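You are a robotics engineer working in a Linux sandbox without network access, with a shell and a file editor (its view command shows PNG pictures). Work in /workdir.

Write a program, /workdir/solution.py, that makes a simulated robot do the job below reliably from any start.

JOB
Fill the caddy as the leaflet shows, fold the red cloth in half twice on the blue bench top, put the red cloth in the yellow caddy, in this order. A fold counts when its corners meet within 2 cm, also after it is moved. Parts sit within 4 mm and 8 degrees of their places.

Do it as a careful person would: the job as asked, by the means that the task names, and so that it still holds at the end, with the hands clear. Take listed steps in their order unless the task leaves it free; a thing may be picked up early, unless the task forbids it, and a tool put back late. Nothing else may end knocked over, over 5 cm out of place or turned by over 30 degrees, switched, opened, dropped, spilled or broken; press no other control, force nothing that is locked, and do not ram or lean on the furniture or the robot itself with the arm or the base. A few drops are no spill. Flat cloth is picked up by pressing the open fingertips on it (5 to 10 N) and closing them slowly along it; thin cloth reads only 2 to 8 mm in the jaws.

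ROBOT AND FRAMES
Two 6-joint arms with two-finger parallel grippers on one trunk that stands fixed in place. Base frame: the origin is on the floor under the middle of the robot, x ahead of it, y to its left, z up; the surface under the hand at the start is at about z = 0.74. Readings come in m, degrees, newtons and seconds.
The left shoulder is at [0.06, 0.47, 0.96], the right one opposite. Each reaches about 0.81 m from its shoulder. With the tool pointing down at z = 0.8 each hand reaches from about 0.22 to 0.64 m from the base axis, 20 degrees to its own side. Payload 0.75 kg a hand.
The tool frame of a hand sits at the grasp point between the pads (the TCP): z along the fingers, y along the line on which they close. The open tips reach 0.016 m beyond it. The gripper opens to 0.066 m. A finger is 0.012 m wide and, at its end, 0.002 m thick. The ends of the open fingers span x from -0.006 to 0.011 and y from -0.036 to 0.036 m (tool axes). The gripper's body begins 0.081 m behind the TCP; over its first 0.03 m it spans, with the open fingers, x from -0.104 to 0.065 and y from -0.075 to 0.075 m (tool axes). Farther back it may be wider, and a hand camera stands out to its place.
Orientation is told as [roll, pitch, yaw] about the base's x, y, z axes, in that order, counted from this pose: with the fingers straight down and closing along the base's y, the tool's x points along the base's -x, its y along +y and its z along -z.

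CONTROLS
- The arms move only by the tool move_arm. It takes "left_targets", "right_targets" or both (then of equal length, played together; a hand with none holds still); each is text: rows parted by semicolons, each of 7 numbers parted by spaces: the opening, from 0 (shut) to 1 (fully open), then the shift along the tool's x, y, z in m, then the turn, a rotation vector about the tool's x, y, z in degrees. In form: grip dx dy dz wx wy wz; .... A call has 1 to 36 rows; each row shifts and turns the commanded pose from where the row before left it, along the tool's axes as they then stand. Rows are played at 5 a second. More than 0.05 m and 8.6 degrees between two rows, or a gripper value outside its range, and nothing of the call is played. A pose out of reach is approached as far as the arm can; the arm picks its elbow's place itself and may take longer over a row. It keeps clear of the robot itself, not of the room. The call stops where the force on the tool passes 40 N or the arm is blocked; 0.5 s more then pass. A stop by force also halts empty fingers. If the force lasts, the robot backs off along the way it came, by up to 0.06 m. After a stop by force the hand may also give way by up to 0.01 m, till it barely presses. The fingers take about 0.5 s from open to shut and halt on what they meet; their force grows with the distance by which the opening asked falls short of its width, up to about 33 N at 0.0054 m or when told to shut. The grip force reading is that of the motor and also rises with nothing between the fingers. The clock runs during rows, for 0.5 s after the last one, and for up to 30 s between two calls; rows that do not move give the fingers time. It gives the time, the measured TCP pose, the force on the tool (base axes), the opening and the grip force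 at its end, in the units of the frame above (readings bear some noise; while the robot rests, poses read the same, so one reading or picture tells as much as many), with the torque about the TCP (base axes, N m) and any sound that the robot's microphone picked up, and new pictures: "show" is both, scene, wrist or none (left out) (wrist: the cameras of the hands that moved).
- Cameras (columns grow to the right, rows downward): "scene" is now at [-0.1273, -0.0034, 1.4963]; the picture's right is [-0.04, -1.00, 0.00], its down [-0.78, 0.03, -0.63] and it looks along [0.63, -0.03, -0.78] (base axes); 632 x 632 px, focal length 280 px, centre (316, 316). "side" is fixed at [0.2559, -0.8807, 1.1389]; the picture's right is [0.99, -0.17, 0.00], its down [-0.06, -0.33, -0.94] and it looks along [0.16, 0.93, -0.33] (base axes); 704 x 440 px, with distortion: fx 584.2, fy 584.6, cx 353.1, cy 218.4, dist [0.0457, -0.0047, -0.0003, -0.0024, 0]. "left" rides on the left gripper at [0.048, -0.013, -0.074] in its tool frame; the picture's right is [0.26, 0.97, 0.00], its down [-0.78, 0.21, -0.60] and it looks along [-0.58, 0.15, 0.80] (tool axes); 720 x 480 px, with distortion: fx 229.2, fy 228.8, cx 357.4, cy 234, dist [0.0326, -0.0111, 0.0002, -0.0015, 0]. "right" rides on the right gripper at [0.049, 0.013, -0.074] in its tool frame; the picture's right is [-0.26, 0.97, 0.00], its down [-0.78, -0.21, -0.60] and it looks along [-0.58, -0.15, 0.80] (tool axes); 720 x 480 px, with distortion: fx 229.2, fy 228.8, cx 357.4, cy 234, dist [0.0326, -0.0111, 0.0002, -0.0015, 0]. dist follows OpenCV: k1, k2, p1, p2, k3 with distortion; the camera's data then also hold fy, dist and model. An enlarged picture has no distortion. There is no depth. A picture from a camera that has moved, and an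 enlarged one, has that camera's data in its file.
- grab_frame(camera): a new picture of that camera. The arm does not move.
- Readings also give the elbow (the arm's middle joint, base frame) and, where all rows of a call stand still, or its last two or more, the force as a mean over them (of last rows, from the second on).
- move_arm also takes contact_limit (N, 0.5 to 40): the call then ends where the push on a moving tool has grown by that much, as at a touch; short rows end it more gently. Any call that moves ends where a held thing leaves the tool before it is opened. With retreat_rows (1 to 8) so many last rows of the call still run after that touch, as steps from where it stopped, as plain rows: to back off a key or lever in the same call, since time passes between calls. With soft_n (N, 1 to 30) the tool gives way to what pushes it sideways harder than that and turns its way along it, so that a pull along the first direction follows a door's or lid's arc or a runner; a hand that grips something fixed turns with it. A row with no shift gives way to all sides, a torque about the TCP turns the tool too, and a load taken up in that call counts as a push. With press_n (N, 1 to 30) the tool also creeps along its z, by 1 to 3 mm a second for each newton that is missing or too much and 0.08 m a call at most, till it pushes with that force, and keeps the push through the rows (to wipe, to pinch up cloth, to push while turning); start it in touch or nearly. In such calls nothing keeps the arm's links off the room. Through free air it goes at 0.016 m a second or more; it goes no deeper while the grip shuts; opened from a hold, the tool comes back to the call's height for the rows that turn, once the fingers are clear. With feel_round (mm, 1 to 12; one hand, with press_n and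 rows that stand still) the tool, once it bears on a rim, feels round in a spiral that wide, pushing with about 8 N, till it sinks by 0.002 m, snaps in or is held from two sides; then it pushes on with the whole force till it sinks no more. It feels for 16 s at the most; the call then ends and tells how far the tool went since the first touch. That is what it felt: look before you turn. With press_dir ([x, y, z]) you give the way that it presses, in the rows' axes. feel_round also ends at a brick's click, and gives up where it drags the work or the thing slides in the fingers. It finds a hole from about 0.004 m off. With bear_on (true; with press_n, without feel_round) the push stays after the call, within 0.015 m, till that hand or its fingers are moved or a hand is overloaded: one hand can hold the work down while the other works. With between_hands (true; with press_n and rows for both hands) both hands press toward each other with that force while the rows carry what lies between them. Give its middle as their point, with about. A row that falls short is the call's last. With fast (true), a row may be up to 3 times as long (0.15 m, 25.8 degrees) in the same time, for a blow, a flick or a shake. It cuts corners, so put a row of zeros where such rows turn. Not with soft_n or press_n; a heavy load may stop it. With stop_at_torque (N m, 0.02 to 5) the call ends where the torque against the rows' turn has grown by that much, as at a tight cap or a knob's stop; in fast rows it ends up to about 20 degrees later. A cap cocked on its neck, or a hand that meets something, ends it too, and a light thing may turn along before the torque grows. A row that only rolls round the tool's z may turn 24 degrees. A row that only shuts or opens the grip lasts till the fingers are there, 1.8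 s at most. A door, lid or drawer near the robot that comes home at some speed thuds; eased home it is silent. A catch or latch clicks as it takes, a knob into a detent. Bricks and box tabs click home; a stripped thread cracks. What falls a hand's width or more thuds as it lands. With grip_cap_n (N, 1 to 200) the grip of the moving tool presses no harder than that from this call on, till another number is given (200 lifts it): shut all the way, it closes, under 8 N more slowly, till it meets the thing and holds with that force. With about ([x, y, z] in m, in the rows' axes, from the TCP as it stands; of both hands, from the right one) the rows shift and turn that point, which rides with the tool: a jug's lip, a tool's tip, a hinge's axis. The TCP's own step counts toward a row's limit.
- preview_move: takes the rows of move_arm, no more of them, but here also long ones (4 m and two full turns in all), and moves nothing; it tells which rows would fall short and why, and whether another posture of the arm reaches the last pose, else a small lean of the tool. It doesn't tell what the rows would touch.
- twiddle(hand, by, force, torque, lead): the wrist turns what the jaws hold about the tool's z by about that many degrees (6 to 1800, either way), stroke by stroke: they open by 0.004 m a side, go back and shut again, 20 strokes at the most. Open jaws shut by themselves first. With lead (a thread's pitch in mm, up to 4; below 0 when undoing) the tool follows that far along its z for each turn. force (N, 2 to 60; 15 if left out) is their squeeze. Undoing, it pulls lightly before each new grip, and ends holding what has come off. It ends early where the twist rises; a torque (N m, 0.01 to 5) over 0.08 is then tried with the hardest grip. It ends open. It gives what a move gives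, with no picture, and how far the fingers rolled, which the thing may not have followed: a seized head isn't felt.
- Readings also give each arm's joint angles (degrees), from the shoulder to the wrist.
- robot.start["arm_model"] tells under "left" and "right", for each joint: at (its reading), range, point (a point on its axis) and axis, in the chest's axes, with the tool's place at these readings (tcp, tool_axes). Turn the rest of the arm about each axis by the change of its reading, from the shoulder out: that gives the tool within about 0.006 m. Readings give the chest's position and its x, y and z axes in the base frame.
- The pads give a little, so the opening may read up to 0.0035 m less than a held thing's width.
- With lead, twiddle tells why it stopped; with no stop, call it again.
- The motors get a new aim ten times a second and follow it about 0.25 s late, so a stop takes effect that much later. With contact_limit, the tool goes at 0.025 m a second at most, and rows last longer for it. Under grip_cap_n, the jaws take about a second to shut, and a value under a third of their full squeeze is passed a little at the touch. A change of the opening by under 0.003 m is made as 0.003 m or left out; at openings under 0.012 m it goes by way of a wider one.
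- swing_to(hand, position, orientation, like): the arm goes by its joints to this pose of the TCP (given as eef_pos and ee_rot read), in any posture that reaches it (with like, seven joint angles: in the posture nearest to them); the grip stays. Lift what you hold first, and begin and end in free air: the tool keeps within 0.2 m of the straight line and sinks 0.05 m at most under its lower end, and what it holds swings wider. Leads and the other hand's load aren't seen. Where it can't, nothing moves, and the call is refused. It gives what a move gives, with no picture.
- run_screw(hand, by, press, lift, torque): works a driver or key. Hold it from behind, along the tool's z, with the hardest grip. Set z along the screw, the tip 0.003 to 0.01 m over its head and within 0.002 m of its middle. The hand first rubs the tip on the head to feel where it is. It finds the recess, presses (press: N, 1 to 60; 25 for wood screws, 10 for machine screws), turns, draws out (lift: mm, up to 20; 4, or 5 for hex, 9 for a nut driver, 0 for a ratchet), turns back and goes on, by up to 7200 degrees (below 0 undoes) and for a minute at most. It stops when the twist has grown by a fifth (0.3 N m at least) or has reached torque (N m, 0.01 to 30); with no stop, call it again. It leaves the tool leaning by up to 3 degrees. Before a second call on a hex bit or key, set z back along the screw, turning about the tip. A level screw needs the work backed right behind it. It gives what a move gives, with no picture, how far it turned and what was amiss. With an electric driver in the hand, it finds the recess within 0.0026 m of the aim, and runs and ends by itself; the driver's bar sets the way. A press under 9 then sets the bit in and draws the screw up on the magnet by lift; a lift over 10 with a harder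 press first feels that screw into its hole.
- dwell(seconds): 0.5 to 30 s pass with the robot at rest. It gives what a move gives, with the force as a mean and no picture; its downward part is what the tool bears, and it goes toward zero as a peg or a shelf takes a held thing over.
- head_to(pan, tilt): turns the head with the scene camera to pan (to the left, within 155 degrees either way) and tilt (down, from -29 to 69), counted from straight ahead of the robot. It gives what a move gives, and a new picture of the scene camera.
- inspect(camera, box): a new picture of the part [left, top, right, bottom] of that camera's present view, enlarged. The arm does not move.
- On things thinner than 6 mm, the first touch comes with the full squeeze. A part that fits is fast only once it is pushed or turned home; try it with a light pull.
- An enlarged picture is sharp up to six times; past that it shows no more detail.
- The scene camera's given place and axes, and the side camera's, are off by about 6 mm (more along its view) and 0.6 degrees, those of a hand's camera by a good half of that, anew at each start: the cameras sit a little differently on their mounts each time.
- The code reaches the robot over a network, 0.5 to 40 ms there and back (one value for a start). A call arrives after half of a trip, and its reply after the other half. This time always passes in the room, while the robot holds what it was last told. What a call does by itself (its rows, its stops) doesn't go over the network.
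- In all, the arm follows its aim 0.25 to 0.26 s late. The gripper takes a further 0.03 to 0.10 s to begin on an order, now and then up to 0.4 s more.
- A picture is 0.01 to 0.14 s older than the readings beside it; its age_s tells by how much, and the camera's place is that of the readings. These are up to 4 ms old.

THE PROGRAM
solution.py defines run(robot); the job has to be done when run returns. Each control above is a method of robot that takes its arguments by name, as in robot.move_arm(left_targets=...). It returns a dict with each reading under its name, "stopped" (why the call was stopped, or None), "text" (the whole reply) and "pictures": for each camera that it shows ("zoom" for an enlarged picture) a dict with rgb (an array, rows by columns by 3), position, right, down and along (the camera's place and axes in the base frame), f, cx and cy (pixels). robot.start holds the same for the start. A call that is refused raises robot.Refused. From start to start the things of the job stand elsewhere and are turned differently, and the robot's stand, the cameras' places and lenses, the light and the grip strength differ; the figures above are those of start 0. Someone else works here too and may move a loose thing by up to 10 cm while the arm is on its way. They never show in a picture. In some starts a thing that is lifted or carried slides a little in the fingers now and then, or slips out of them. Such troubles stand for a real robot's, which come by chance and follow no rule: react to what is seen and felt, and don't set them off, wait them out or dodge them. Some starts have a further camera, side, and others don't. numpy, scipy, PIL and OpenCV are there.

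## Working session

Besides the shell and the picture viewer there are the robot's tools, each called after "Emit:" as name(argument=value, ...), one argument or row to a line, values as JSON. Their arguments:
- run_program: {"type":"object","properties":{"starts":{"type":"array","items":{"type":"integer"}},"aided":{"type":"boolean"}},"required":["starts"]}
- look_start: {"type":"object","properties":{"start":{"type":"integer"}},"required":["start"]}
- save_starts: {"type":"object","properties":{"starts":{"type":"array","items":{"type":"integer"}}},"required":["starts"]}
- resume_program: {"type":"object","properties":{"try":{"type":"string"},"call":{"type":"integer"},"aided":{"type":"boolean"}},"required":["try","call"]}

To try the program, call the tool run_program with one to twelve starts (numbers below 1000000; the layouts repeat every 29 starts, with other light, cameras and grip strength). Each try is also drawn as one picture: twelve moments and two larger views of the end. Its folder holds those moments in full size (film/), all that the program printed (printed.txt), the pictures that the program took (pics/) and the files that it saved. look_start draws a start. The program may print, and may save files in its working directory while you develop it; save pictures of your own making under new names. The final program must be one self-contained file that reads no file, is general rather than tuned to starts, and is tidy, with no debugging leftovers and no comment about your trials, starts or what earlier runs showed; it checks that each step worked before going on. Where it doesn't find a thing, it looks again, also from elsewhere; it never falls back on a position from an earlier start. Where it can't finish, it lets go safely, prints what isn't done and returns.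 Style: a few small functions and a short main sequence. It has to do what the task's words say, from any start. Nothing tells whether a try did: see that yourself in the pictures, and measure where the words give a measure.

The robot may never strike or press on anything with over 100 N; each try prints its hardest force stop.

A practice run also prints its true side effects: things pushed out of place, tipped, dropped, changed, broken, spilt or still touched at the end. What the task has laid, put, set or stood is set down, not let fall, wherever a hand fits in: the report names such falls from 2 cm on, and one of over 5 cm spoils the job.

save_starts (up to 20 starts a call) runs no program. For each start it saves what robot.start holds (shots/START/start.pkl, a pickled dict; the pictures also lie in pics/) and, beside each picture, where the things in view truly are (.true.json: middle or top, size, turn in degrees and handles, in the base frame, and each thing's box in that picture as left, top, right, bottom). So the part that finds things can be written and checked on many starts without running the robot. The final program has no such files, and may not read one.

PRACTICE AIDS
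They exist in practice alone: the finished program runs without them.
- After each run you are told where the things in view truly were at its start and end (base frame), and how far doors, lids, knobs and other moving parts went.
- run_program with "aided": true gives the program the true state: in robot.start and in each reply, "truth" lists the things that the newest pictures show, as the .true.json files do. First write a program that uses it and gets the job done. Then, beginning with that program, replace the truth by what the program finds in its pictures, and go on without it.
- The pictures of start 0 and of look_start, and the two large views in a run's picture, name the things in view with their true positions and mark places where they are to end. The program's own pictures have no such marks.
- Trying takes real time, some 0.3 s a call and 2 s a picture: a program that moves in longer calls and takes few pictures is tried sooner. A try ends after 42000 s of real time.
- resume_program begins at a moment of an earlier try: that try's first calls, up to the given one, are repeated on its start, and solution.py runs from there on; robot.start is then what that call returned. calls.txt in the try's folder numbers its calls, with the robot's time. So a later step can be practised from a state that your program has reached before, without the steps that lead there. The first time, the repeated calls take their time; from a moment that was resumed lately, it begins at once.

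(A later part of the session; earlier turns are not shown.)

```bash
cd /workdir; cat src/c_arm.py
```

```text
# ---------------------------------------------------------------- the arms

JOINTS = [0, 1, 3, 4, 5, 6]
STRETCH = 0.588                     # the wrist's greatest working distance from the shoulder
STIFFNESS = np.array([43, 150, 130, 10, 37, 10])   # of the joints, N m per radian
TIP = frame(origin=(0.0025, 0, 0.016))              # between the fingertips
WRIST = 0.2                         # from the wrist to the TCP


class Arm:
    """One arm. It learns how the true hand differs from the readings and makes up for friction."""

    def __init__(self, cell, side):
        self.cell, self.side = cell, side
        model, chest = cell.reply["arm_model"][side], np.array(cell.reply["chest position"])
        self.pivots = np.array(model["point"])[JOINTS] + chest
        self.axes = unit(np.array(model["axis"])[JOINTS])
        self.zero = rad(model["at"])[JOINTS]
        self.limits = rad(model["range"])[JOINTS]
        self.rest = frame(Rotation.from_matrix(np.transpose(model["tool_axes"])).as_matrix(), model["tcp"] + chest)
        self.shoulder = self.pivots[1]
        self.aim = self.read()
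        self.mount = inv(self.aim) @ View(cell.reply["pictures"][side]).told
        # Errors: six joint offsets, the camera's mount, and the arm's place in the scene camera's frame.
        self.errors = np.zeros(16)
        self.doubt = np.diag(np.square([0.01, 0.012, 0.02, 0.04, 0.03, 0.04, 0.003, 0.003, 0.004,
                                        0.006, 0.006, 0.006, 0.008, 0.008, 0.002, 0.01]))
        self.leaning = np.zeros(6)  # the way each joint moved last
        self.stopped = False
        self.grip = 1.0
        self.held = None            # the pose of a held part in the tool's frame

    def reading(self, name):
        return self.cell.reply[f"{self.side}_{name}"]

    def read(self):
        axes = Rotation.from_euler("xyz", self.reading("ee_rot"), degrees=True).as_matrix()
        return frame(axes @ DOWN, self.reading("eef_pos"))

    def chain(self, angles):
        """The tool's pose at these joint angles, and its Jacobian."""
        pose, pivots, axes = np.eye(4), [], []
        for pivot, axis, spin in zip(self.pivots, self.axes, turn(self.axes * (angles - self.zero)[:, None])):
            pivots.append(apply(pose, pivot))
            axes.append(pose[:3, :3] @ axis)
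            pose = pose @ frame(spin, pivot - spin @ pivot)
        pose = pose @ self.rest
        return pose, np.c_[np.cross(axes, pose[:3, 3] - pivots), axes].T

    def solve(self, goal, angles):
        """Joint angles near the given ones that reach the goal, or come within a centimetre of it."""
        for damping in np.repeat([1e-6, 1e-3], 30):
            pose, jacobian = self.chain(angles)
            miss = gap(pose, goal)
            if norm(miss) < 2e-5:
                return angles
            step = np.linalg.solve(jacobian.T @ jacobian + damping * np.eye(6), jacobian.T @ miss)
            angles = angles + step * min(1, 0.3 / norm(step))
        if norm(miss) > 0.01:
            raise Trouble(f"the {self.side} hand can't reach {goal[:3, 3].round(2)}")
        return angles

    def angles(self):
        return self.solve(self.read(), rad(self.reading("joint angles"))[JOINTS])

    def stand(self, errors):
        return frame(turn(UP * errors[15]), errors[12:15] + self.shoulder) @ frame(origin=-self.shoulder)

    def hand(self, angles=None, errors=None):
        """The true pose of the tool."""
        errors = self.errors if errors is None else errors
        return self.stand(errors) @ self.chain((self.angles() if angles is None else angles) + errors[:6])[0]

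    def eye(self, angles=None, errors=None):
        """The true pose of the hand's camera."""
        return self.hand(angles, errors) @ self.mount @ nudge((self.errors if errors is None else errors)[6:12])

    def motors(self, goal, near):
        """The joint readings at which the tool truly is at the goal."""
        return self.solve(inv(self.stand(self.errors)) @ goal, near + self.errors[:6]) - self.errors[:6]

    def learn(self, mismatch, noise):
        """Update the errors so that a measurement's mismatch shrinks (a Kalman step)."""
        miss, slope = slopes(mismatch, self.errors)
        gain = self.doubt @ slope.T @ inv(slope @ self.doubt @ slope.T + noise)
        self.errors = self.errors - gain @ miss
        self.doubt = self.doubt - gain @ slope @ self.doubt + np.diag([1e-6] * 6 + [0] * 10)

    def learn_eye(self, eye, information):
        angles = self.angles()
        self.learn(lambda errors: twist(inv(eye) @ self.eye(angles, errors)),
                   inv(information + np.eye(6)) + np.diag(np.repeat([0.0008, 0.0025], 3) ** 2))

    def lag(self, angles, leaning):
        """How far the joints rest from their aims, by weight and by friction."""
        lever = norm(self.chain(angles)[0][:2, 3] - self.shoulder[:2]) - 0.05 * abs(np.sin(angles[[1, 2, 4]].sum()))
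        sag = np.array([0, 2.8 * lever, 0.35, 0, 0, 0])
        return rad(sag - leaning * np.array([0.13, 0.15 + 1.8 * lever, 0.55, 0.2, 0.3, 0.25]))

    def bearing(self, point):
        return heading(point - self.shoulder)

    def stretch(self, pose):
        return norm(pose[:3, 3] - WRIST * pose[:3, 2] - self.shoulder)

    def reaches(self, pose):
        return self.stretch(pose) <= STRETCH

    def least_tilt(self, point):
        """The least lean from straight down with which the tool reaches a point (inf: it can't)."""
        return next((tilt for tilt in rad(np.arange(0, 71, 2))
                     if self.reaches(tool_pose(point, self.bearing(point), tilt))), np.inf)

    def raised(self, pose, height):
        """A pose lifted by some height, and drawn toward the shoulder as far as the arm needs."""
        pose = shifted(pose, UP * height)
        while not self.reaches(pose):
            pose = shifted(pose, -0.005 * along(self.bearing(pose[:3, 3])))
        return pose

    def aims(self, path):
        """The poses to command so that the tool truly follows a path."""
        angles = self.angles()
        bias = 0 if self.stopped else angles - self.solve(self.aim, angles) - self.lag(angles, self.leaning)
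        aims = []
        for pose in path:
            ahead = self.motors(pose, angles)
            self.leaning = np.where(np.abs(ahead - angles) > rad(0.04), np.sign(ahead - angles), self.leaning)
            angles = ahead
            aims.append(self.chain(angles - self.lag(angles, self.leaning) - bias)[0])
        return aims

    def move(self, *goals, **options):
        return self.cell.move({self: goals}, **options)

    def settle(self, goal, within=0.002, tries=4):
        for _ in range(tries):
            if norm(gap(self.hand(), goal) * np.repeat([1, 0.1], 3)) < within:
                break
            self.move(goal)

    def jaws(self, *openings, **options):
        """Work the fingers, one row for each opening, while the tool stays."""
        return self.cell.play({self: [(self.aim, opening) for opening in openings]}, **options)

    def loaded(self, aim, force):
        """The aim with which the soft joints push by a further force."""
        angles = self.solve(aim, self.angles())
        return self.chain(angles + force @ self.chain(angles)[1][:3] / STIFFNESS)[0]

    def press(self, pose, newtons):
        """Bear down on a surface with the fingertips of a pose, learning its height. Gives the aim without the push."""
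        for attempt in range(5):
            self.settle(shifted(pose, UP * 0.012), 0.003)
            self.move(pose, step=0.004)
            light = self.aim
            self.cell.play({self: [(self.loaded(light, -UP * newtons * share), self.grip) for share in (0.4, 0.7, 1, 1)]})
            angles, before = self.angles(), self.hand()
            self.learn(lambda errors: ((self.hand(angles, errors) - pose) @ TIP)[2:3, 3], [[0.001 ** 2]])
            if abs(before[2, 3] - pose[2, 3]) < 0.0025:
                return light
            self.cell.play({self: [(light, self.grip)]})
        raise Trouble(f"the {self.side} hand doesn't find the bench")

    def creep(self, point, shift):
        """Shift a point of the tool by a few millimetres, without reversing the shoulder or elbow.
        Gives the shift that is due."""
        angles = self.angles()
        pose, jacobian = self.chain(angles + self.errors[:6])
        lever = jacobian[:3] + np.cross(jacobian[3:].T, pose[:3, :3] @ point).T
        step = np.linalg.solve(jacobian, [0, 0, shift[2], 0, 0, 0])
        onward = np.where(np.isin(range(6), (1, 2)) & (step * self.leaning < 0), 0, step)
        if abs(lever[2] @ onward) > 0.4 * abs(shift[2]):
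            step = onward
        step[[0, 4]] += np.linalg.solve(lever[:2, [0, 4]], (shift - lever @ step)[:2])
        before, self.leaning = self.leaning, np.where(np.abs(step) > rad(0.03), np.sign(step), self.leaning)
        slack = 0.8 * (self.lag(angles, before) - self.lag(angles, self.leaning))
        self.cell.play({self: [(self.chain(self.solve(self.aim, angles) + step + slack)[0], self.grip)]})
        return lever @ step

    def posture(self, goal):
        """The joint readings for a pose, with the elbow up and all joints within their ranges."""
        side = 1 if self.side == "left" else -1
        bearing = self.bearing(goal[:3, 3])
        spin = (bearing - heading(goal[:3, 1]) + 1.5 * np.pi) % (2 * np.pi) - np.pi
        angles = self.motors(goal, np.array([-side * bearing, 0.4, 1.3, 0, 1.2, -side * spin]))
        if np.any(np.abs(angles - self.limits.mean(1)) > np.diff(self.limits)[:, 0] / 2 - rad(4)):
            raise Trouble(f"the {self.side} arm has no posture for {goal[:3, 3].round(2)}")
        return angles

    def swing(self, goal):
        """Go through free air to a pose, by the joints; this also tells the arm's aim anew."""
        angles = self.posture(goal)
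        self.leaning = np.sign(angles - self.angles())
        aim = self.chain(angles - self.lag(angles, self.leaning))[0]
        euler = Rotation.from_matrix(aim[:3, :3] @ DOWN).as_euler("xyz", degrees=True)
        try:
            self.cell.call("swing_to", hand=self.side, position=aim[:3, 3].tolist(), orientation=euler.tolist(),
                           like=np.insert(np.degrees(angles), 2, 0).tolist())
            self.aim, self.stopped = aim, False
        except self.cell.robot.Refused:
            self.carry(goal)

    def carry(self, goal):
        """Go gently to a pose by the joints, never below the lower end."""
        start, end = self.angles(), self.posture(goal)
        count = int(np.abs(end - start).max() / rad(5)) + 2
        path = [self.hand(angles) for angles in np.linspace(start, end, count)]
        low = min(path[0][2, 3], goal[2, 3])
        self.move(*(shifted(pose, UP * max(0, low - pose[2, 3])) for pose in path[1:]))

    def park(self):
        side = 1 if self.side == "left" else -1
        aside = tool_pose((0.27, 0.62 * side, 1.08), rad(35 * side))
        if norm(gap(self.hand(), aside)[:3]) > 0.05:
            self.swing(aside)

    def look(self, points=None):
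        """A picture of the hand's camera, enlarged on the points if any are given."""
        view = self.cell.picture(self.side, self.eye(), points)
        view.pose = self.eye()
        return view

    def sight(self, points=None):
        """Measure the camera's pose on the caddy and learn from it."""
        view, caddy = self.look(points), self.cell.caddy
        if self.doubt[3:6, 3:6].trace() > 1e-3:
            spins = turn(rad(list(itertools.product(range(-8, 9), range(-8, 9), range(-6, 7, 2)))))
            seen = best_overlap(view, np.array([view.pose @ frame(s) @ inv(view.pose) @ caddy for s in spins]))
            view.pose = caddy @ inv(seen) @ view.pose
        view.pose, information, met = fit_caddy(view, caddy)
        print('calib',self.side,met.sum()) #DEV
        if met.sum() < 80:
            return None
        self.learn_eye(view.pose, information)
        return view


class Cell:
    """The robot and what it knows of the bench."""

    def __init__(self, robot):
        self.robot, self.reply = robot, robot.start
        self.lenses = {name: View(picture) for name, picture in robot.start["pictures"].items()}
        self.left, self.right = self.arms = [Arm(self, side) for side in ("left", "right")]
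        self.scene_error = np.eye(4)
        self.caddy = None

    def call(self, control, **arguments):
        reply = getattr(self.robot, control)(**arguments)
        if "left_eef_pos" in reply:
            self.reply = reply
        return reply

    def picture(self, camera, pose, points):
        if points is None:
            return View(self.call("grab_frame", camera=camera)["pictures"][camera])
        self.lenses[camera].pose = pose
        return View(self.call("inspect", camera=camera, box=self.lenses[camera].box(points))["pictures"]["zoom"])

    def scene(self, points=None):
        """A picture of the scene camera, enlarged on the points if any are given."""
        view = self.picture("scene", self.scene_error @ self.lenses["scene"].told, points)
        view.pose = self.scene_error @ view.told
        return view

    def play(self, rows, **options):
        """Command each arm's list of (pose, opening)."""
        aims, texts = {arm: arm.aim for arm in rows}, {arm: [] for arm in rows}
        for row in zip(*rows.values()):
            steps = [gap(aims[arm], pose) for arm, (pose, _) in zip(rows, row)]
            parts = 1 + int(max(max(norm(step[:3]) / 0.049, norm(step[3:]) / rad(8.4)) for step in steps))
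            for arm, (pose, opening) in zip(rows, row):
                poses = [blend(aims[arm], pose, i / parts) for i in range(parts + 1)]
                for a, b in itertools.pairwise(poses):
                    step = twist(inv(a) @ b) * np.repeat([1, 180 / np.pi], 3)
                    texts[arm].append((" ".join(f"{v:.5f}" for v in [opening, *step]), b, opening))
                aims[arm] = pose
        for first in range(0, len(texts[arm]), 36):
            batch = {arm: text[first:first + 36] for arm, text in texts.items()}
            reply = self.call("move_arm", **options,
                              **{f"{arm.side}_targets": ";".join(r[0] for r in text) for arm, text in batch.items()})
            for arm, text in batch.items():
                _, aim, arm.grip = text[-1]
                arm.stopped = bool(reply["stopped"])
                arm.aim = arm.read() if arm.stopped else aim
            if reply["stopped"]:
                raise Trouble(reply["stopped"])

    def move(self, goals, step=0.035, **options):
        """Take arms together along straight lines through their lists of true poses."""
        paths, starts = {arm: [] for arm in goals}, [arm.hand() for arm in goals]
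        for ends in zip(*goals.values()):
            steps = [gap(a, b) for a, b in zip(starts, ends)]
            parts = 1 + int(max(max(norm(s[:3]) / step, norm(s[3:]) / rad(7)) for s in steps))
            for arm, a, b in zip(goals, starts, ends):
                paths[arm] += [blend(a, b, (i + 1) / parts) for i in range(parts)]
            starts = ends
        return self.play({arm: [(aim, arm.grip) for aim in arm.aims(path)] for arm, path in paths.items()}, **options)


def caddy_corners(caddy, margin=0.0):
    return apply(caddy, list(itertools.product((-0.13 - margin, 0.13 + margin), (-0.124 - margin, 0.124 + margin), (0, RIM))))


def survey(cell):
    """Find the caddy, and level the scene camera on it."""
    for arm in cell.arms:
        arm.park()
    cell.lenses["scene"] = wide = View(cell.call("head_to", pan=0, tilt=50)["pictures"]["scene"])
    seen, met = find_caddy(cell.scene(caddy_corners(find_caddy(wide)[0], 0.04)))
    cell.caddy = levelled(seen)
    cell.scene_error = cell.caddy @ inv(seen) @ cell.scene_error


def calibrate(arm):
    """Look at the caddy from several postures to learn the arm's errors."""
    middle = arm.cell.caddy[:3, 3]
    bearing = arm.bearing(middle)
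    distance = norm((middle - arm.shoulder)[:2])
    for height, back, swerve, spin in ((0.28, 0.1, 0, 0), (0.2, 0.06, 0.12, -50), (0.2, 0.06, -0.12, 50), (0.24, 0.2, 0, 0)):
        point = arm.shoulder + along(bearing + swerve) * min(distance - back, 0.6 - back)
        point[2] = BENCH + height
        tilt = np.clip(np.arctan2(norm((middle - point)[:2]), height) - rad(30), 0, rad(30))
        pose = tool_pose(point, heading(middle - point), tilt) @ frame(turn(UP * rad(spin)))
        arm.swing(pose)
        arm.sight(caddy_corners(arm.cell.caddy, 0.04) if arm.doubt[3:6, 3:6].trace() < 1e-3 else None)
```

```bash
cd /workdir; cat src/x_dev.py src/x_cloth.py
```

```text
import pickle
np.set_printoptions(precision=3,suppress=True,linewidth=170)
TRUTH={}
import builtins
_log=open('log.txt','w')
def print(*a): builtins.print(*a,file=_log,flush=True)
_call=Cell.call
def _note(r):
    for t in r.get('truth') or []: TRUTH[t['name']+('T' if 'top' in t else '')]=t
def _spy(self,control,**a):
    r=_call(self,control,**a); _note(r)
    if r.get('stopped'): print('STOP',r['time_s'],r['stopped'])
    extra=[l for l in r['text'].split('\n') if not l.startswith(('left_','right_','time_s','chest','head pan','truth','left joints','right joints','stopped','stops so')) and l.strip()]
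    if extra and control in ('move_arm','swing_to'): print('TEXT',r.get('time_s'),' | '.join(extra)[:260])
    return r
Cell.call=_spy
U=np.repeat([1e3,57.3],3)
TAB=np.array([[0.455, -0.2, 0.384, 0.258], [0.51, -0.227, 0.398, 0.266], [0.509, -0.284, 0.399, 0.239], [0.534, -0.249, 0.385, 0.236], [0.44, -0.045, 0.404, 0.432], [0.511, -0.257, 0.401, 0.272], [0.56, -0.494, 0.455, 0.02], [0.455, -0.35, 0.384, 0.06], [0.557, -0.21, 0.459, 0.298], [0.496, -0.358, 0.41, 0.104], [0.455, -0.2, 0.41, 0.204], [0.471, -0.299, 0.384, 0.208], [0.474, -0.45, 0.415, 0.072], [0.505, -0.15, 0.447, 0.284], [0.455, -0.3, 0.387, 0.146], [0.487, -0.394, 0.405, 0.165], [0.507, -0.344, 0.383, 0.118], [0.455, -0.2, 0.415, 0.232], [0.51, -0.259, 0.407, 0.264], [0.481, -0.324, 0.418, 0.088], [0.539, -0.256, 0.397, 0.171], [0.447, -0.406, 0.377, 0.079], [0.526, -0.317, 0.388, 0.114], [0.48, -0.354, 0.385, 0.134], [0.483, -0.216, 0.386, 0.219], [0.455, -0.2, 0.403, 0.221], [0.473, -0.22, 0.414, 0.266], [0.488, -0.237, 0.413, 0.227], [0.565, -0.34, 0.419, 0.154]])
def layout():
    return int(np.argmin(norm(TAB-[*TRUTH['yellow caddy']['centre'][:2],*TRUTH['red cloth']['centre'][:2]],axis=1)))
def say(arm,tag='',goal=None):
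    H=arm.hand()
    print(tag,arm.side[0],'t',arm.cell.reply['time_s'],H[:3,3],'' if goal is None else (gap(goal,H)*U).round(1),'F',arm.reading('force'),'gap',arm.reading('finger_gap'),arm.reading('gripper_force'))
def to_scene(cell):
    t=TRUTH['yellow caddy']; return cell.caddy@inv(frame(turn(UP*rad(t['yaw'])),(*t['centre'][:2],BENCH)))
def cloth(cell,tag='',pic=True):
    if not hasattr(cell,'cbox'):
        m=np.array(TRUTH['red cloth']['centre']); cell.cbox=m+np.array([[-.2,.25,0],[.2,-.25,0],[.2,.25,.12],[-.2,-.25,0]])
    if pic: cell.scene(cell.cbox)
    t=TRUTH['red cloth']; c=apply(cell.G,t['own_corners'])
    print(tag,'cloth',(c-[0,0,.74]).__mul__(1000).round().astype(int).tolist(),t['top_z'],t.get('lies_open')); return c

def guarded(f):
    def run(robot):
        try: f(robot)
        except Exception:
            import traceback; print(traceback.format_exc()[-700:])
    return run
N={'purple':'purple capped bottle','blue':'blue capped bottle','green':'green capped bottle','red':'red capped bottle','spirit':'small spirit bottle','thermometer':'thermometer case','marker':'black labelling marker'}
D=[]
def keep(tag,v,arm,part,**more):
    D.append(dict(tag=tag,k=part.name,rgb=cv2.imencode('.png',v.rgb.astype(np.uint8))[1],pose=v.pose,focal=v.focal,centre=v.centre,dist=v.dist,hand=arm.hand(),truth=dict(TRUTH.get(N[part.name],{})),caddy=arm.cell.caddy,**more))
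    pickle.dump(D[-1],open('d.pkl','ab'))
def err(cell,part,pose):
    t=TRUTH.get(N[part.name])
    if not t: return ''
    return ((apply(pose,UP*part.height/2)-apply(cell.G,t['centre']))*1e3).round(1),round((np.degrees(heading(pose[:,0])-heading(cell.G[:,0]))-t['yaw']+90+180)%360-180),t['tilt']
def again(robot):
    """pop the next queued experiment and rebuild the cell of its try"""
    import os,types
    jobs=eval(open('/workdir/queue.txt').read())
    here=np.array(robot.start['left_joint angles']); t=robot.start['time_s']
    for i,(name,kw) in enumerate(jobs):
        if not any(abs(float(l.split()[1])-t)<.11 and 'swing_to' in l for l in open(f'/workdir/runs/{name}/calls.txt') if l[0].isdigit()): continue
        try: os.close(os.open(f'/workdir/q/{i}',os.O_CREAT|os.O_EXCL)); break
        except FileExistsError: pass
    print('JOB',i,name,kw)
    cell=Cell(types.SimpleNamespace(start=pickle.load(open(f"/workdir/shots/{name.split('start')[1]}/start.pkl",'rb')))); cell.robot,cell.reply=robot,robot.start
    s=pickle.load(open(f'/workdir/runs/{name}/state.pkl','rb')); cell.caddy,cell.G,cell.scene_error=s['caddy'],s['G'],s['se']
    for a,e in zip(cell.arms,s['errors']): a.errors,a.doubt,a.aim,a.leaning=e; a.grip=.45
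    cell.lenses['scene']=View(cell.call('head_to',pan=0,tilt=50)['pictures']['scene'])
    return cell,kw
def at_tip(point,yaw,tilt=0): return tool_pose(point,yaw,tilt)@inv(TIP)
def fit_tilt(arm,pts,yaw,lo=0):
    return next(t for t in rad(np.arange(lo,70,2)) if all(arm.stretch(at_tip(p,yaw,t))<.58 for p in pts))
def about_tip(P,rv):
    T=P@TIP; return frame(turn(rv)@T[:3,:3],T[:3,3])@inv(TIP)
def eased(arm,P):
    axis=unit(np.cross(P[:3,2],(P@TIP)[:3,3]-arm.shoulder))
    for a in rad(np.arange(0,70)):
        Q=about_tip(P,axis*a)
        if arm.reaches(Q): return Q
    raise Trouble('out of reach')
def see(cell,tag=''):
    m=np.array(TRUTH['red cloth']['centre'])
    if not hasattr(cell,'cbox'): cell.cbox=m+np.array([[-.2,.25,0],[.2,-.25,0],[.2,.25,.12],[-.2,-.25,0]])
    o=cloth_outline(cell.scene(cell.cbox)); cloth(cell,tag,False); return o
def sight_cloth(arm,o):
    v=arm.look(); before=arm.hand()
    pose,info,met=fit_outline(v,o)
    arm.learn_eye(pose,info); print('sight',arm.side,met.sum(),len(met),(gap(before,arm.hand())*U).round(1))
def pinch(cell,poses,o,op=1.0,n=6,steps=6):
    for a,P in poses.items():
        a.swing(eased(a,shifted(P,UP*.14))); a.jaws(1)
        if o is not None: sight_cloth(a,o)
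        a.jaws(op)
        if len(poses)>1 and a is cell.left and norm((poses[cell.left]-poses[cell.right])[:3,3])<.25: a.park()
    light={}
    for a,P in list(poses.items())[::-1]:
        if norm((a.hand()-P)[:3,3])>.2: a.swing(eased(a,shifted(P,UP*.1)@frame(origin=(0,0,-.04))))
        light[a]=a.press(P,n); say(a,'press',P)
    if len(poses)==1: a.look()
    pushed={a:a.aim for a in poses}
    squeeze(cell,{a:[(pushed[a],x) for x in np.r_[np.linspace(op,0,steps+1)[1:],0,0]] for a in poses})
    for a,P in poses.items(): say(a,'shut',P); a.stopped=False
    squeeze(cell,{a:[(light[a],0)] for a in poses})
def squeeze(cell,rows):
    """play rows on, through stops for a thing that seems to leave the fingers"""
    import re
    for _ in range(8):
        try: return cell.play(rows)
        except Trouble as t:
            if 'left the tool' not in str(t): raise
            n=int(re.search(r'row (\d+)',str(t))[1])
            for a in rows: a.stopped=False
            rows={a:r[min(n-1,len(r)-1):] for a,r in rows.items()}
def line(H,way):
    a,b=[(P@TIP)[:3,3] for P in H.values()]; u=unit(np.cross(UP,a-b)); u*=np.sign(u@way)
    return frame(turn(UP*heading(u)),(a+b)/2)
def fold(cell,H,way,goal,depth,pull,tag):
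    F=line(H,way)
    rel={a:shifted(inv(F)@P,np.array([0,1,0])*np.sign((inv(F)@P@TIP)[1,3])*pull/2) for a,P in H.items()}
    drag=depth+.02; hang=depth-.015
    def at(G,x,z,roll=0): return {a:eased(a,G@nudge([x,0,z,0,roll,0])@rel[a]) for a in H}
    def go(*ps): cell.move({a:[p[a] for p in ps] for a in H},step=.02)
    top=goal@frame(origin=(-drag,0,0))
    go(at(F,0,.02),at(F,0,depth/2),*[at(blend(F,top,s),0,depth+.02) for s in (0,.25,.5,.75,1)])
    cloth(cell,tag+'up'); print([a.reading('finger_gap') for a in H])
    if tag=='2':
        for a in H: a.look()
    path=[at(goal,-drag*(1-s),h,rad(15)*s) for s,h in ((0,hang),(.2,hang-.012),(.4,hang*.72),(.6,hang*.48),(.8,hang*.25),(1,.008))]
    go(*path)
    cell.play({a:[(a.aim,.15),(a.aim,.3),(a.aim,.45)] for a in H})
    go(at(goal,.02,.028,rad(15)),at(goal,.02,.13,rad(15)))
    for a in H: a.park()
    return see(cell,tag+'done')
def fold1(cell,mid,rho,op=.7,inset=.019,pull=.008,off=0,way=1,skew=0):
    L,R=cell.arms; o=see(cell); c=corners_of(o); c[:,2]=BENCH+.001
    X=unit(c[3]+c[2]-c[0]-c[1]); Y=np.cross(UP,X); hx=heading(X)
    A=(c[1]+c[2])/2; B=(c[0]+c[3])/2; Y=unit(B-A); M=(A+B)/2-X*off; A=edge(o,M,-Y)+Y*inset; B=edge(o,M,Y)-Y*inset; A-=X*skew; B+=X*skew
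    H={L:at_tip(B,hx-np.pi/2,fit_tilt(L,[B],hx-np.pi/2,10)),R:at_tip(A,hx+np.pi/2,fit_tilt(R,[A],hx+np.pi/2,10))}
    pinch(cell,H,o,op)
    rho+=np.pi*(way<0); return fold(cell,H,X*way,frame(turn(UP*rho),np.r_[mid,BENCH+.001]+along(rho)*.075),.15,pull,'1')
def edge(o,M,u):
    v=np.cross(UP,u); s=o[(abs((o-M)@v)<.025)&((o-M)@u>0)]; return M+u*np.median((s-M)@u)
def fold2(cell,o,rho,folded,dy,tf,to,inset=.008,op=.7,pull=.004,side=-1,shift=.0):
    L,R=cell.arms
    c=apply(frame(turn(UP*rho)),corners_of(apply(frame(turn(UP*-rho)),o)))
    Y=unit(c[0]-c[1]); X=np.cross(Y,UP); M=(c[0]+c[1])/2+X*.07; M[2]=BENCH+.001
    other=L if folded is R else R
    A=edge(o,M,X)-X*.02; B=edge(o,M,-X)+X*inset; print('grips',A,B,norm(A-B))
    H={folded:at_tip(A,heading(-X)+rad(dy),rad(tf)),other:at_tip(B,heading(X),rad(to))}; print('stretch',[a.stretch(P) for a,P in H.items()])
    H={a:H[a] for a in cell.arms}
    pinch(cell,H,o,op)
    F=line(H,Y*side)
    return fold(cell,H,Y*side,F@frame(origin=(.09+shift,0,0)),.19,pull,'2')
def begin(robot,arms=(0,1)):
    cell=Cell(robot); _note(robot.start); k=layout(); survey(cell); cell.G=to_scene(cell)
    for i in arms: calibrate(cell.arms[i]); cell.arms[i].park()
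    return cell,k

def save(cell): pickle.dump(dict(errors=[(a.errors,a.doubt,a.aim,a.leaning) for a in cell.arms],caddy=cell.caddy,G=cell.G,se=cell.scene_error),open('state.pkl','wb'))
def strip(o,rho=0):
    c=apply(frame(turn(UP*rho)),corners_of(apply(frame(turn(UP*-rho)),o))); Y=unit(c[0]+c[3]-c[1]-c[2]); M=c.mean(0); M[2]=BENCH
    return M,np.cross(Y,UP),Y
def scoop_pose(a,E,out,op,roll,clear=.005):
    half=op*.033; g=E+out*(clear-half*np.cos(roll))+UP*((half+.002)*np.sin(roll))
    yaw=heading(np.cross(out,UP)); yaw+=np.pi*(np.cos(yaw-a.bearing(g))<0)
    return next(P for t in rad(np.arange(0,45,2)) for P in [about_tip(at_tip(g+UP*.008*np.sin(t),yaw,t),np.cross(UP,out)*roll)] if a.reaches(P))

def spread(c): return int(round(1e3*max(norm(a-b) for a in c for b in c)))
def scoop(cell,a,o,out_hint,op=.6,roll=5,clear=.005,n=7,side=0):
    M,X,Y=strip(o); out=max((X,-X,Y,-Y),key=lambda u:u@out_hint)
    E=edge(o,M+np.cross(UP,out)*side,out); P=scoop_pose(a,E,out,op,rad(roll),clear)
    print('scoop',a.side,E,out,'tilt',np.degrees(np.arccos(-P[2,2])).round())
    pinch(cell,{a:P},o,op,n); return P,out
def held_at(a,P,point,out,roll=0,yaw=0):
    """the scoop pose P with its tip at a point, rolled so that the wrist leads along -out*sign"""
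    T=P@TIP; lean=np.arcsin(T[:3,2]@out)
    return eased(a,frame(turn(UP*yaw)@turn(np.cross(UP,out)*(lean+roll))@T[:3,:3],point)@inv(TIP))
def let_off(a,P,way,op=.35):
    a.jaws(op/2,op); a.move(eased(a,shifted(P,way*.025+UP*.015)),eased(a,shifted(P,way*.03+UP*.12)),step=.02); a.park()
def fold2A(cell,a,o,hint,apex=.12,tail=.027,drag=0):
    M,X,Y=strip(o); out=Y*np.sign(Y@hint); far=edge(o,M,-out)
    P,out=scoop(cell,a,o,out); S=(P@TIP)[:3,3]; S[2]=BENCH
    if drag: path=[(0,.02),(0,.1),(0,drag)]
    else: path=[(0,.015),(.025,.06),(.07,apex*.9),(.13,apex),(.19,apex)]
    a.move(*[held_at(a,P,S-out*s+UP*h,out) for s,h in path],step=.02)
    o2=see(cell,'mid'); a.look(); print('gap',a.reading('finger_gap'))
    c=apply(cell.G,TRUTH['red cloth']['own_corners']); low=c[[1,2]] if hint[1]>0 else c[[0,3]]; up=c[[0,3]] if hint[1]>0 else c[[1,2]]
    tip=(a.hand()@TIP)[:3,3]; v=np.cross(UP,out); print('upper corners rel tip',(up-tip)@v*1e3,(up-tip)[:,2]*1e3)
    side=((up-tip)@v).mean(); goal=low.mean(0)-v*side+out*tail; goal[2]=BENCH
    d=goal-tip; d[2]=0; h0=tip[2]-BENCH
    path=[(.25,h0*.93,4),(.5,h0*.75,8),(.7,h0*.52,12),(.87,h0*.28,15),(1,.012,15)]
    poses=[held_at(a,P,goal-d*(1-s)+UP*h,out,-rad(r)) for s,h,r in path]
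    a.move(*poses,step=.02); a.settle(poses[-1],.003,2); say(a,'laid',poses[-1]); a.look(); cloth(cell,'laid')
    let_off(a,poses[-1],-out)
    o=see(cell,'2done'); print('SPREAD2',spread(np.array(TRUTH['red cloth']['own_corners']))); return o
def relay(cell,a,o,hint,depth,flip=False,**k):
    """scoop an edge of the packet, hang it and lay it down again"""
    P,out=scoop(cell,a,o,hint,**k); S=(P@TIP)[:3,3]; S[2]=BENCH
    a.move(*[held_at(a,P,S-out*s*depth+UP*h*depth,out) for s,h in ((0,.1),(.1,.4),(.35,.75),(.7,.98),(.85,1.15))],step=.02)
    cloth(cell,'hang'); a.look(); print('gap',a.reading('finger_gap'))
    way=-out if flip else out; end=S-out*depth if flip else S; hang=depth-.025
    poses=[held_at(a,P,end-way*depth*(1-s)+UP*h,out,rad(15)*s*(way@out)) for s,h in ((0,hang+.03),(0,hang),(.2,hang-.012),(.4,hang*.72),(.6,hang*.48),(.8,hang*.25),(1,.012))]
    a.move(*poses,step=.02); let_off(a,poses[-1],way)
    o=see(cell,'relaid'); print('SPREAD3',spread(np.array(TRUTH['red cloth']['own_corners']))); return o

def shut(cell,a,light,op,drift=np.zeros(3),steps=6):
    pushed=a.aim; rows=[(shifted(pushed,drift*s),op*(1-s)) for s in np.r_[np.linspace(0,1,steps+1)[1:],1,1]]
    for i in range(3):
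        try: cell.play({a:rows}); break
        except Trouble: a.stopped=False; a.aim=a.read(); rows=rows[-3:]
    say(a,'shut'); a.stopped=False; cell.play({a:[(shifted(light,drift),0)]})
def approach(a,P,o,op):
    a.swing(eased(a,shifted(P,UP*.14))); a.jaws(1)
    if o is not None: sight_cloth(a,o)
    a.jaws(op)
def scoop2(cell,a,o,out_hint,op=.6,roll=5,clear=.005,n=7,keep=1,side=0):
    M,X,Y=strip(o); out=max((X,-X,Y,-Y),key=lambda u:u@out_hint)
    E=edge(o,M-X*side,out); P=scoop_pose(a,E,out,op,rad(roll),clear); approach(a,P,o,op)
    light=a.press(P,n); say(a,'press',P); print('torque',a.reading('torque')); a.look(); drift=-out*op*.033*keep
    shut(cell,a,light,op,drift); a.look(); return shifted(P,drift),out
def flip(cell,a,o,hint,yaw=0,bow=0,top=.18,**k):
    P,out=scoop2(cell,a,o,hint,**k); S=(P@TIP)[:3,3]; S[2]=BENCH; v=np.cross(out,UP)
    up=[(0,.02,0),(.02,.06,.4),(.06,.1,.8),(.1,.14,1),(.13,top-.01,1),(.16,top,1)]
    a.move(*[held_at(a,P,S-out*s+UP*h+v*bow*w,out,0,rad(yaw)*w) for s,h,w in up],step=.02); a.look(); cloth(cell,'mid')
    c=apply(cell.G,TRUTH['red cloth']['own_corners']); low=c[[1,2]]
    tip=(a.hand()@TIP)[:3,3]
    goal=S-out*((S-low.mean(0))@out-.024); d=goal-tip; d[2]=0; h0=tip[2]-BENCH
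    poses=[held_at(a,P,goal-d*(1-s)+UP*max(h0*h,.012),out,-rad(r),rad(yaw)*w) for s,h,r,w in [(.25,.9,8,1),(.5,.68,15,.8),(.75,.38,15,.4),(1,0,15,0)]]
    a.move(*poses[:2],step=.02); a.look(); cloth(cell,'down'); a.move(*poses[2:],step=.02); a.look()
    let_off(a,poses[-1],-out)
    o=see(cell,'2done'); print('SPREAD2',spread(np.array(TRUTH['red cloth']['own_corners']))); return o
```

```bash
cd /workdir; cat src/w_cloth.py src/v_cloth.py src/r1.py src/e24.py; cat mk.sh lg.sh m2.py m3.py m4.py
```

```text
def tip_pose(point, yaw, tilt=0.0, roll=0.0):
    return frame(turn(along(yaw) * roll) @ tool_pose(point, yaw, tilt)[:3, :3], point) @ inv(TIP)
def tip(arm): return (arm.hand() @ TIP)[:3, 3]
def own(cell): return apply(cell.G, TRUTH['red cloth']['own_corners'])
def rel(cell,tag):
    c=own(cell); print(tag,'rel',((c-c[0])*1e3).round().astype(int).tolist(),'SPREAD',spread(c),'open',TRUTH['red cloth']['lies_open'])
def hover(arm,P,o):
    arm.swing(eased(arm,shifted(P,UP*.13))); arm.jaws(1)
    if o is not None: sight_cloth(arm,o)
def nip(cell,H,op,n=8,drift=np.zeros(3)):
    light={}
    for a,P in H.items():
        a.jaws(op); light[a]=a.press(P,n); say(a,'press',P)
    ops=np.linspace(op,.18,int((op-.18)/.06)+1)[1:]
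    squeeze(cell,{a:[(shifted(a.aim,drift*(1-x/op)-UP*.0002*(i%2)),x) for i,x in enumerate(ops)] for a in H})
    print('half',[(a.reading('finger_gap'),a.reading('gripper_force')) for a in H])
    squeeze(cell,{a:[(shifted(light[a],drift*.8),.18),(shifted(light[a],drift+UP*.0005),.18),(shifted(light[a],drift+UP*.0005),0)] for a in H})
    for i,x in enumerate((.07,.09,.055,.12,.03,0)):
        weak=[a for a in H if a.reading('gripper_force')<14]
        if not weak or not x: break
        was=[(a.reading('finger_gap'),a.reading('gripper_force')) for a in weak]
        squeeze(cell,{a:[(a.aim,x),(a.aim,0)] for a in weak}); print('FIRM',x,was,[(a.reading('finger_gap'),a.reading('gripper_force')) for a in weak])
    for a,P in H.items(): print('NIP',a.side[0],i,a.reading('finger_gap'),a.reading('gripper_force'),(gap(shifted(P,drift),a.hand())*U).round(1))
    if min(a.reading('finger_gap') for a in H)<.0012: raise Trouble('no cloth')
def hang_and_lay(cell,H,way,goal,depth,pull,tag,roll=15,comb=.04,low=.008,extra=.03,opn=.45):
    F=line(H,way)
    rel={a:shifted(inv(F)@P,np.array([0,1,0])*np.sign((inv(F)@P@TIP)[1,3])*pull/2) for a,P in H.items()}
    hang=depth-.023; drag=hang+extra
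    def at(G,x,z,roll=0,s=1): return {a:eased(a,G@nudge([x,0,z,0,rad(roll),0])@blend(inv(F)@H[a],rel[a],s)) for a in H}
    def go(*ps): cell.move({a:[p[a] for p in ps] for a in H},step=.02)
    top=goal@frame(origin=(-drag,0,0))
    go(at(F,0,.02,0,.3)); cloth(cell,tag+'low')
    go(at(F,0,depth/2),at(blend(F,top,.1),0,depth),*[at(blend(F,top,s),0,depth+.02) for s in (.25,.5,.75,1)])
    cloth(cell,tag+'up'); print('gaps',[a.reading('finger_gap') for a in H])
    go(*[at(goal,-drag*(1-s),h,roll*s) for s,h in ((0,hang+.005),(.25,hang-.02),(.45,hang*.68),(.65,hang*.44),(.85,hang*.2),(1,low))])
    squeeze(cell,{a:[(a.aim,.25),(a.aim,opn)] for a in H})
    go(at(goal,comb,low+.004,roll),at(goal,comb+.005,.04,roll),at(goal,comb,.13,roll))
    for a in H: a.park()
    o=see(cell,tag+'done'); return o
def first(cell,mid,rho,op=.7,inset=.019,n=8,off=0,way=1,pull=.02,**k):
    L,R=cell.arms; o=see(cell); c=corners_of(o); c[:,2]=BENCH+.001
    X=unit(c[3]+c[2]-c[0]-c[1]); hx=heading(X)
    A=(c[1]+c[2])/2; B=(c[0]+c[3])/2; Y=unit(B-A); M=(A+B)/2-X*off; A=edge(o,M,-Y)+Y*inset; B=edge(o,M,Y)-Y*inset
    H={L:at_tip(B,hx-np.pi/2,fit_tilt(L,[B],hx-np.pi/2,6)),R:at_tip(A,hx+np.pi/2,fit_tilt(R,[A],hx+np.pi/2,6))}
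    for a in H: hover(a,H[a],o)
    nip(cell,H,op,n)
    r=rho+np.pi*(way<0)
    o=hang_and_lay(cell,H,X*way,frame(turn(UP*r),np.r_[mid,BENCH+.001]+along(r)*.052),.15,pull,tag='1',**k)
    c=own(cell); X=along(rho); Y=np.cross(UP,X)
    print('FOLD1 dx',round((c[3]-c[0])@X*1e3),round((c[2]-c[1])@X*1e3),'dy',round((c[3]-c[0])@Y*1e3),round((c[2]-c[1])@Y*1e3),'top',TRUTH['red cloth']['top_z'],TRUTH['red cloth']['lies_open'])
    return o

def lean(P,bearing,angle): return about_tip(P,np.cross(UP,along(bearing))*angle)

def flip7(cell,o,d=.025,inR=.02,top=.175,drag=.07,endL=50,hl=.012,tail=.03,tiltR=35,out=(0,1)):
    L,R=cell.arms; M,X,Y=strip(o); hx=heading(X); c=corners_of(o); c[:,2]=BENCH; c0=own(cell)
    bis=unit(X-Y); C=c0[[1,2]].mean(0); C[2]=BENCH; g=C-bis*d; yaw=heading(bis)
    t=next(t for t in rad(np.arange(-20,45,1)) if L.reaches(tip_pose(g,yaw,t))); print('tiltL',np.degrees(t))
    PL=tip_pose(g+UP*.008*abs(np.sin(t)),yaw,t); hover(L,PL,o); nip(cell,{L:PL},1,6); L.look(); a=tip(L); a[2]=BENCH
    P1=shifted(lean(PL,hx+rad(80),rad(40)),UP*.02); L.move(shifted(PL,UP*.008),eased(L,P1),step=.02); L.look(); o1=see(cell,'Lheld')
    c1=corners_of(o1); c1[:,2]=BENCH; print('moved',((c1[1]-c[1])*1e3).round())
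    B=edge(o1,c1[1]+Y*(inR+.005)+X*.03,-X); B+=Y*((c1[1]-B)@Y+inR)+X*.011; B[2]=BENCH+.005
    PR=tip_pose(B,hx+np.pi/2,rad(tiltR)); R.swing(shifted(PR,UP*.1-Y*.06-X*.02)); R.jaws(1); sight_cloth(R,o); R.move(shifted(PR,UP*.03)); nip(cell,{R:PR},.6,5); R.look()
    b=tip(R); b[2]=BENCH; wide=(a-b)@X; print('wide',wide,'off',(a-b)@Y)
    fwd=unit(X+Y)
    def lpose(p,s):
        E=tip_pose(p,heading(-fwd),rad(endL)); return eased(L,blend(frame(P1[:3,:3],p),E@TIP,s)@inv(TIP))
    def pair(p,s,u=1):
        q=p-X*wide
        return lpose(p,s),eased(R,blend(frame(PR[:3,:3],q),lean(tip_pose(q,hx),hx+rad(215),rad(42))@TIP,u)@inv(TIP))
    def go(*ps): cell.move({L:[p[0] for p in ps],R:[p[1] for p in ps]},step=.02)
    go(pair(a+UP*.025,0,0)); go(pair(a+UP*.06,.1,.2),pair(a+UP*.11-Y*drag*.3,.2,.6),pair(a+UP*top-Y*drag,.4))
    o2=see(cell,'top'); L.look(); R.look()
    t4=own(cell); low=t4[[0,3]].mean(0); print('seen',((corners_of(o2)[3]-low)*1e3).round(),'corner-tip',((t4[[1,2]]-tip(L))*1e3).round().tolist())
    e=low-fwd*tail; e[2]=BENCH; D=e-tip(L); D[2]=0; print('D',D)
    path=[pair(e-D*(1-s)+UP*h,w) for s,h,w in ((.3,top*.92,.6),(.55,top*.72,.8),(.8,top*.42,1),(1,.025,1))]
    go(*path); say(L,'down',path[-1][0]); say(R,'down',path[-1][1]); cloth(cell,'down'); R.look()
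    Q=path[-1][1]; squeeze(cell,{R:[(R.aim,.25),(R.aim,.6)]}); R.move(eased(R,shifted(Q,UP*.03-X*.01)),eased(R,shifted(Q,-Y*.05+UP*.12-X*.02)),step=.02); R.park()
    P=lpose(e+UP*hl,1); L.move(P,step=.01); L.settle(P,.002,3); say(L,'laid',P); L.look(); cloth(cell,'laid')
    squeeze(cell,{L:[(L.aim,x) for x in (.25,.5,.75,1)]}); L.look(); cloth(cell,'open',False)
    L.move(shifted(P,(fwd*out[0]+UP*out[1])*.05),shifted(P,fwd*.05+UP*.14),step=.015); L.park()
    o=see(cell,'2done'); rel(cell,'2'); return o
def scoop_at(cell,a,E,hx,tilt,op,roll=3,clear=.005,n=7,side=1,keep=1):
    """side=1: the edge faces -Y"""
    Y=along(hx+np.pi/2)*side; half=op*.033
    for i in range(3):
        g=E+Y*(half-clear)+UP*(half*np.sin(rad(roll))+.008*np.sin(tilt))
        P=tip_pose(g,hx,tilt,rad(roll)*side); a.move(shifted(P,UP*.03))
        try: nip(cell,{a:P},op,n,Y*half*keep); return shifted(P,Y*half*keep)
        except Trouble as t:
            print('RETRY',t); a.stopped=False; a.jaws(.3); a.move(shifted(a.hand(),UP*.03)); op+=.05; half=op*.033; roll+=1
    raise Trouble('no scoop')
def roll_over(cell,o,op=.65,inset=.018,al=35,h=.05,hl=.014,lean=45,tail=0,roll=4,hold=.5,turnby=0,pics=1):
    L,R=cell.arms; M,X,Y=strip(o); hx=heading(X); c=corners_of(o); c[:,2]=BENCH; c0=own(cell)
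    B=edge(o,c[1]+X*inset+Y*.03,-Y); B[2]=BENCH; hs=hx-rad(turnby)
    t=next(t for t in rad(np.arange(0,45,1)) if L.reaches(tip_pose(B+Y*.018,hs,t,rad(roll)))); print('tiltL',np.degrees(t))
    hover(L,tip_pose(B+Y*.02,hs,t),o); scoop_at(cell,L,B,hs,t,op,roll); L.look(); a=tip(L); a[2]=BENCH
    C=c0[[1,2]].mean(0); C[2]=BENCH; g=a-C; print('g',g)
    def pose(s,alpha,z,lean):
        """the fold crosses the open edge at s from the corner, at an angle alpha"""
        n=along(hx+np.pi/2-rad(alpha)); p=a+2*((C+Y*s-a)@n)*n
        return eased(L,tip_pose(p+UP*z,hx-rad(2*alpha)*min(1,lean/30),0,-rad(lean)))
    L.move(eased(L,tip_pose(a+UP*.02,hs,t)),step=.02)
    n=along(hx+np.pi/2-rad(al))
    L.move(eased(L,tip_pose(a+UP*h+n*.025,hx-rad(al),0,-rad(25))),pose(.12,al,h,lean),step=.02); cloth(cell,'a'); L.look()
    print('corner-tip',((own(cell)[[1,2]]-tip(L))*1e3).round().tolist(),L.reading('finger_gap'))
    L.move(pose(.16,al*.85,h,lean),pose(.185,al*hold,h,lean),step=.02); cloth(cell,'b')
    L.move(pose(.19,al*hold*.4,h*.8,lean),step=.02); cloth(cell,'c'); low=own(cell)[[0,3]].mean(0)
    e=low+X*(g@X)-Y*(g@Y+tail); e[2]=BENCH
    P=tip_pose(e+UP*hl,hx,0,-rad(lean)); L.move(shifted(P,UP*.012),P,step=.015); L.settle(P,.002,2); say(L,'laid',P); cloth(cell,'laid'); L.look()
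    L.jaws(.3,.6,.6); L.look(); cloth(cell,'open',False)
    L.move(shifted(P,Y*.05+UP*.015),shifted(P,Y*.07+UP*.12),step=.02); L.park()
    o=see(cell,'2done'); rel(cell,'2'); return o
@guarded
def run(robot):
    cell,kw=again(robot); cell.cbox=np.array([[.25,.44,.74],[.55,-.04,.74],[.5,.44,.8],[.25,-.04,.74]])
    roll_over(cell,see(cell),**kw)
@guarded
def run(robot):
    cell,k=begin(robot); L,R=cell.arms; rho=0
    way,kw={12:(-1,dict()),16:(-1,dict()),22:(-1,dict()),19:(1,dict()),21:(1,dict()),23:(1,dict())}[k]; print(way,kw)
    o=first(cell,(.39,.21),rho,way=way); save(cell)
    o=flip8(cell,o,way,**kw)
#!/bin/bash
cd /workdir; cat src/a_base.py src/b_view.py src/b_item.py src/c_arm.py $(for f in "$@"; do echo src/$f.py; done) > solution.py; python3 -m py_compile solution.py; date
#!/bin/bash
# lg.sh run pattern
for d in /workdir/runs/$1*; do echo "== $(basename $d)"; grep -E "$2" $d/log.txt | sed 's/array//g' | cut -c1-${3:-170}; done
import sys,glob,cv2,numpy as np
# m2.py run size spec...  one column per start; spec like zoom:-1 left:-3
run,sz=sys.argv[1],int(sys.argv[2]); cols=[]
for d in sorted(glob.glob(f'runs/{run}*'),key=lambda d:int(d.split('start')[-1])):
    col=[]
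    for sp in sys.argv[3:]:
        pat,i=sp.split(':'); fs=sorted(glob.glob(f'{d}/pics/*{pat}.png'))
        try: f=fs[int(i)]; im=cv2.imread(f)
        except IndexError: f='x/none.png'; im=np.zeros((10,10,3),np.uint8)
        im=cv2.resize(im,(sz,sz if pat=='zoom' else sz*2//3),interpolation=cv2.INTER_AREA); t=d.split('start')[-1]+':'+f.split('/')[-1][:3]
        cv2.putText(im,t,(3,14),0,0.45,(0,0,0),3); cv2.putText(im,t,(3,14),0,0.45,(0,255,255),1); col.append(im)
    cols.append(np.vstack(col))
n=max(1,2000//sz); n=-(-len(cols)//-(-len(cols)//n)); cols+=[cols[0]*0]*(-len(cols)%n)
cv2.imwrite('v/a.png',np.vstack([np.hstack(cols[i:i+n]) for i in range(0,len(cols),n)]))
import sys,glob,cv2,numpy as np
# m3.py out cols width  run_start:cam:idx[:x0,y0,x1,y1] ...
cols,w=int(sys.argv[1]),int(sys.argv[2]); ims=[]
for sp in sys.argv[3:]:
    p=sp.split(':'); r,s=p[0].split('_'); fs=sorted(glob.glob(f'runs/{r}_start{s}/pics/*{p[1]}.png')); f=fs[int(p[2])]; im=cv2.imread(f)
    if len(p)>3: a,b,c,d=map(int,p[3].split(',')); im=im[b:d,a:c]
    im=cv2.resize(im,(w,w*2//3),interpolation=cv2.INTER_CUBIC); t=s+':'+f.split('/')[-1][:3]
    cv2.putText(im,t,(3,14),0,0.45,(0,0,0),3); cv2.putText(im,t,(3,14),0,0.45,(0,255,255),1); ims.append(im)
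ims+=[ims[0]*0]*(-len(ims)%cols)
cv2.imwrite('v/a.png',np.vstack([np.hstack(ims[i:i+cols]) for i in range(0,len(ims),cols)]))
import sys,glob,cv2,numpy as np
# m4.py height kinds run... : one row per run with all its pictures of these kinds
h=int(sys.argv[1]); rows=[]
for r in sys.argv[3:]:
  for d in sorted(glob.glob(f'runs/{r}*')):
    ims=[]
    for f in sorted(glob.glob(d+'/pics/*.png')):
        if f.split('_')[-1][:-4] in sys.argv[2].split(',') and not f.split('/')[-1].startswith('000'):
            im=cv2.imread(f); im=cv2.resize(im,(im.shape[1]*h//im.shape[0],h),interpolation=cv2.INTER_AREA); t=d[5:8]+':'+f.split('/')[-1][:3]
            cv2.putText(im,t,(3,14),0,0.45,(0,0,0),3); cv2.putText(im,t,(3,14),0,0.45,(0,255,255),1); ims.append(im)
    if ims: rows.append(np.hstack(ims))
w=max(r.shape[1] for r in rows); cv2.imwrite('v/a.png',np.vstack([np.pad(r,((0,0),(0,w-r.shape[1]),(0,0))) for r in rows]))
```

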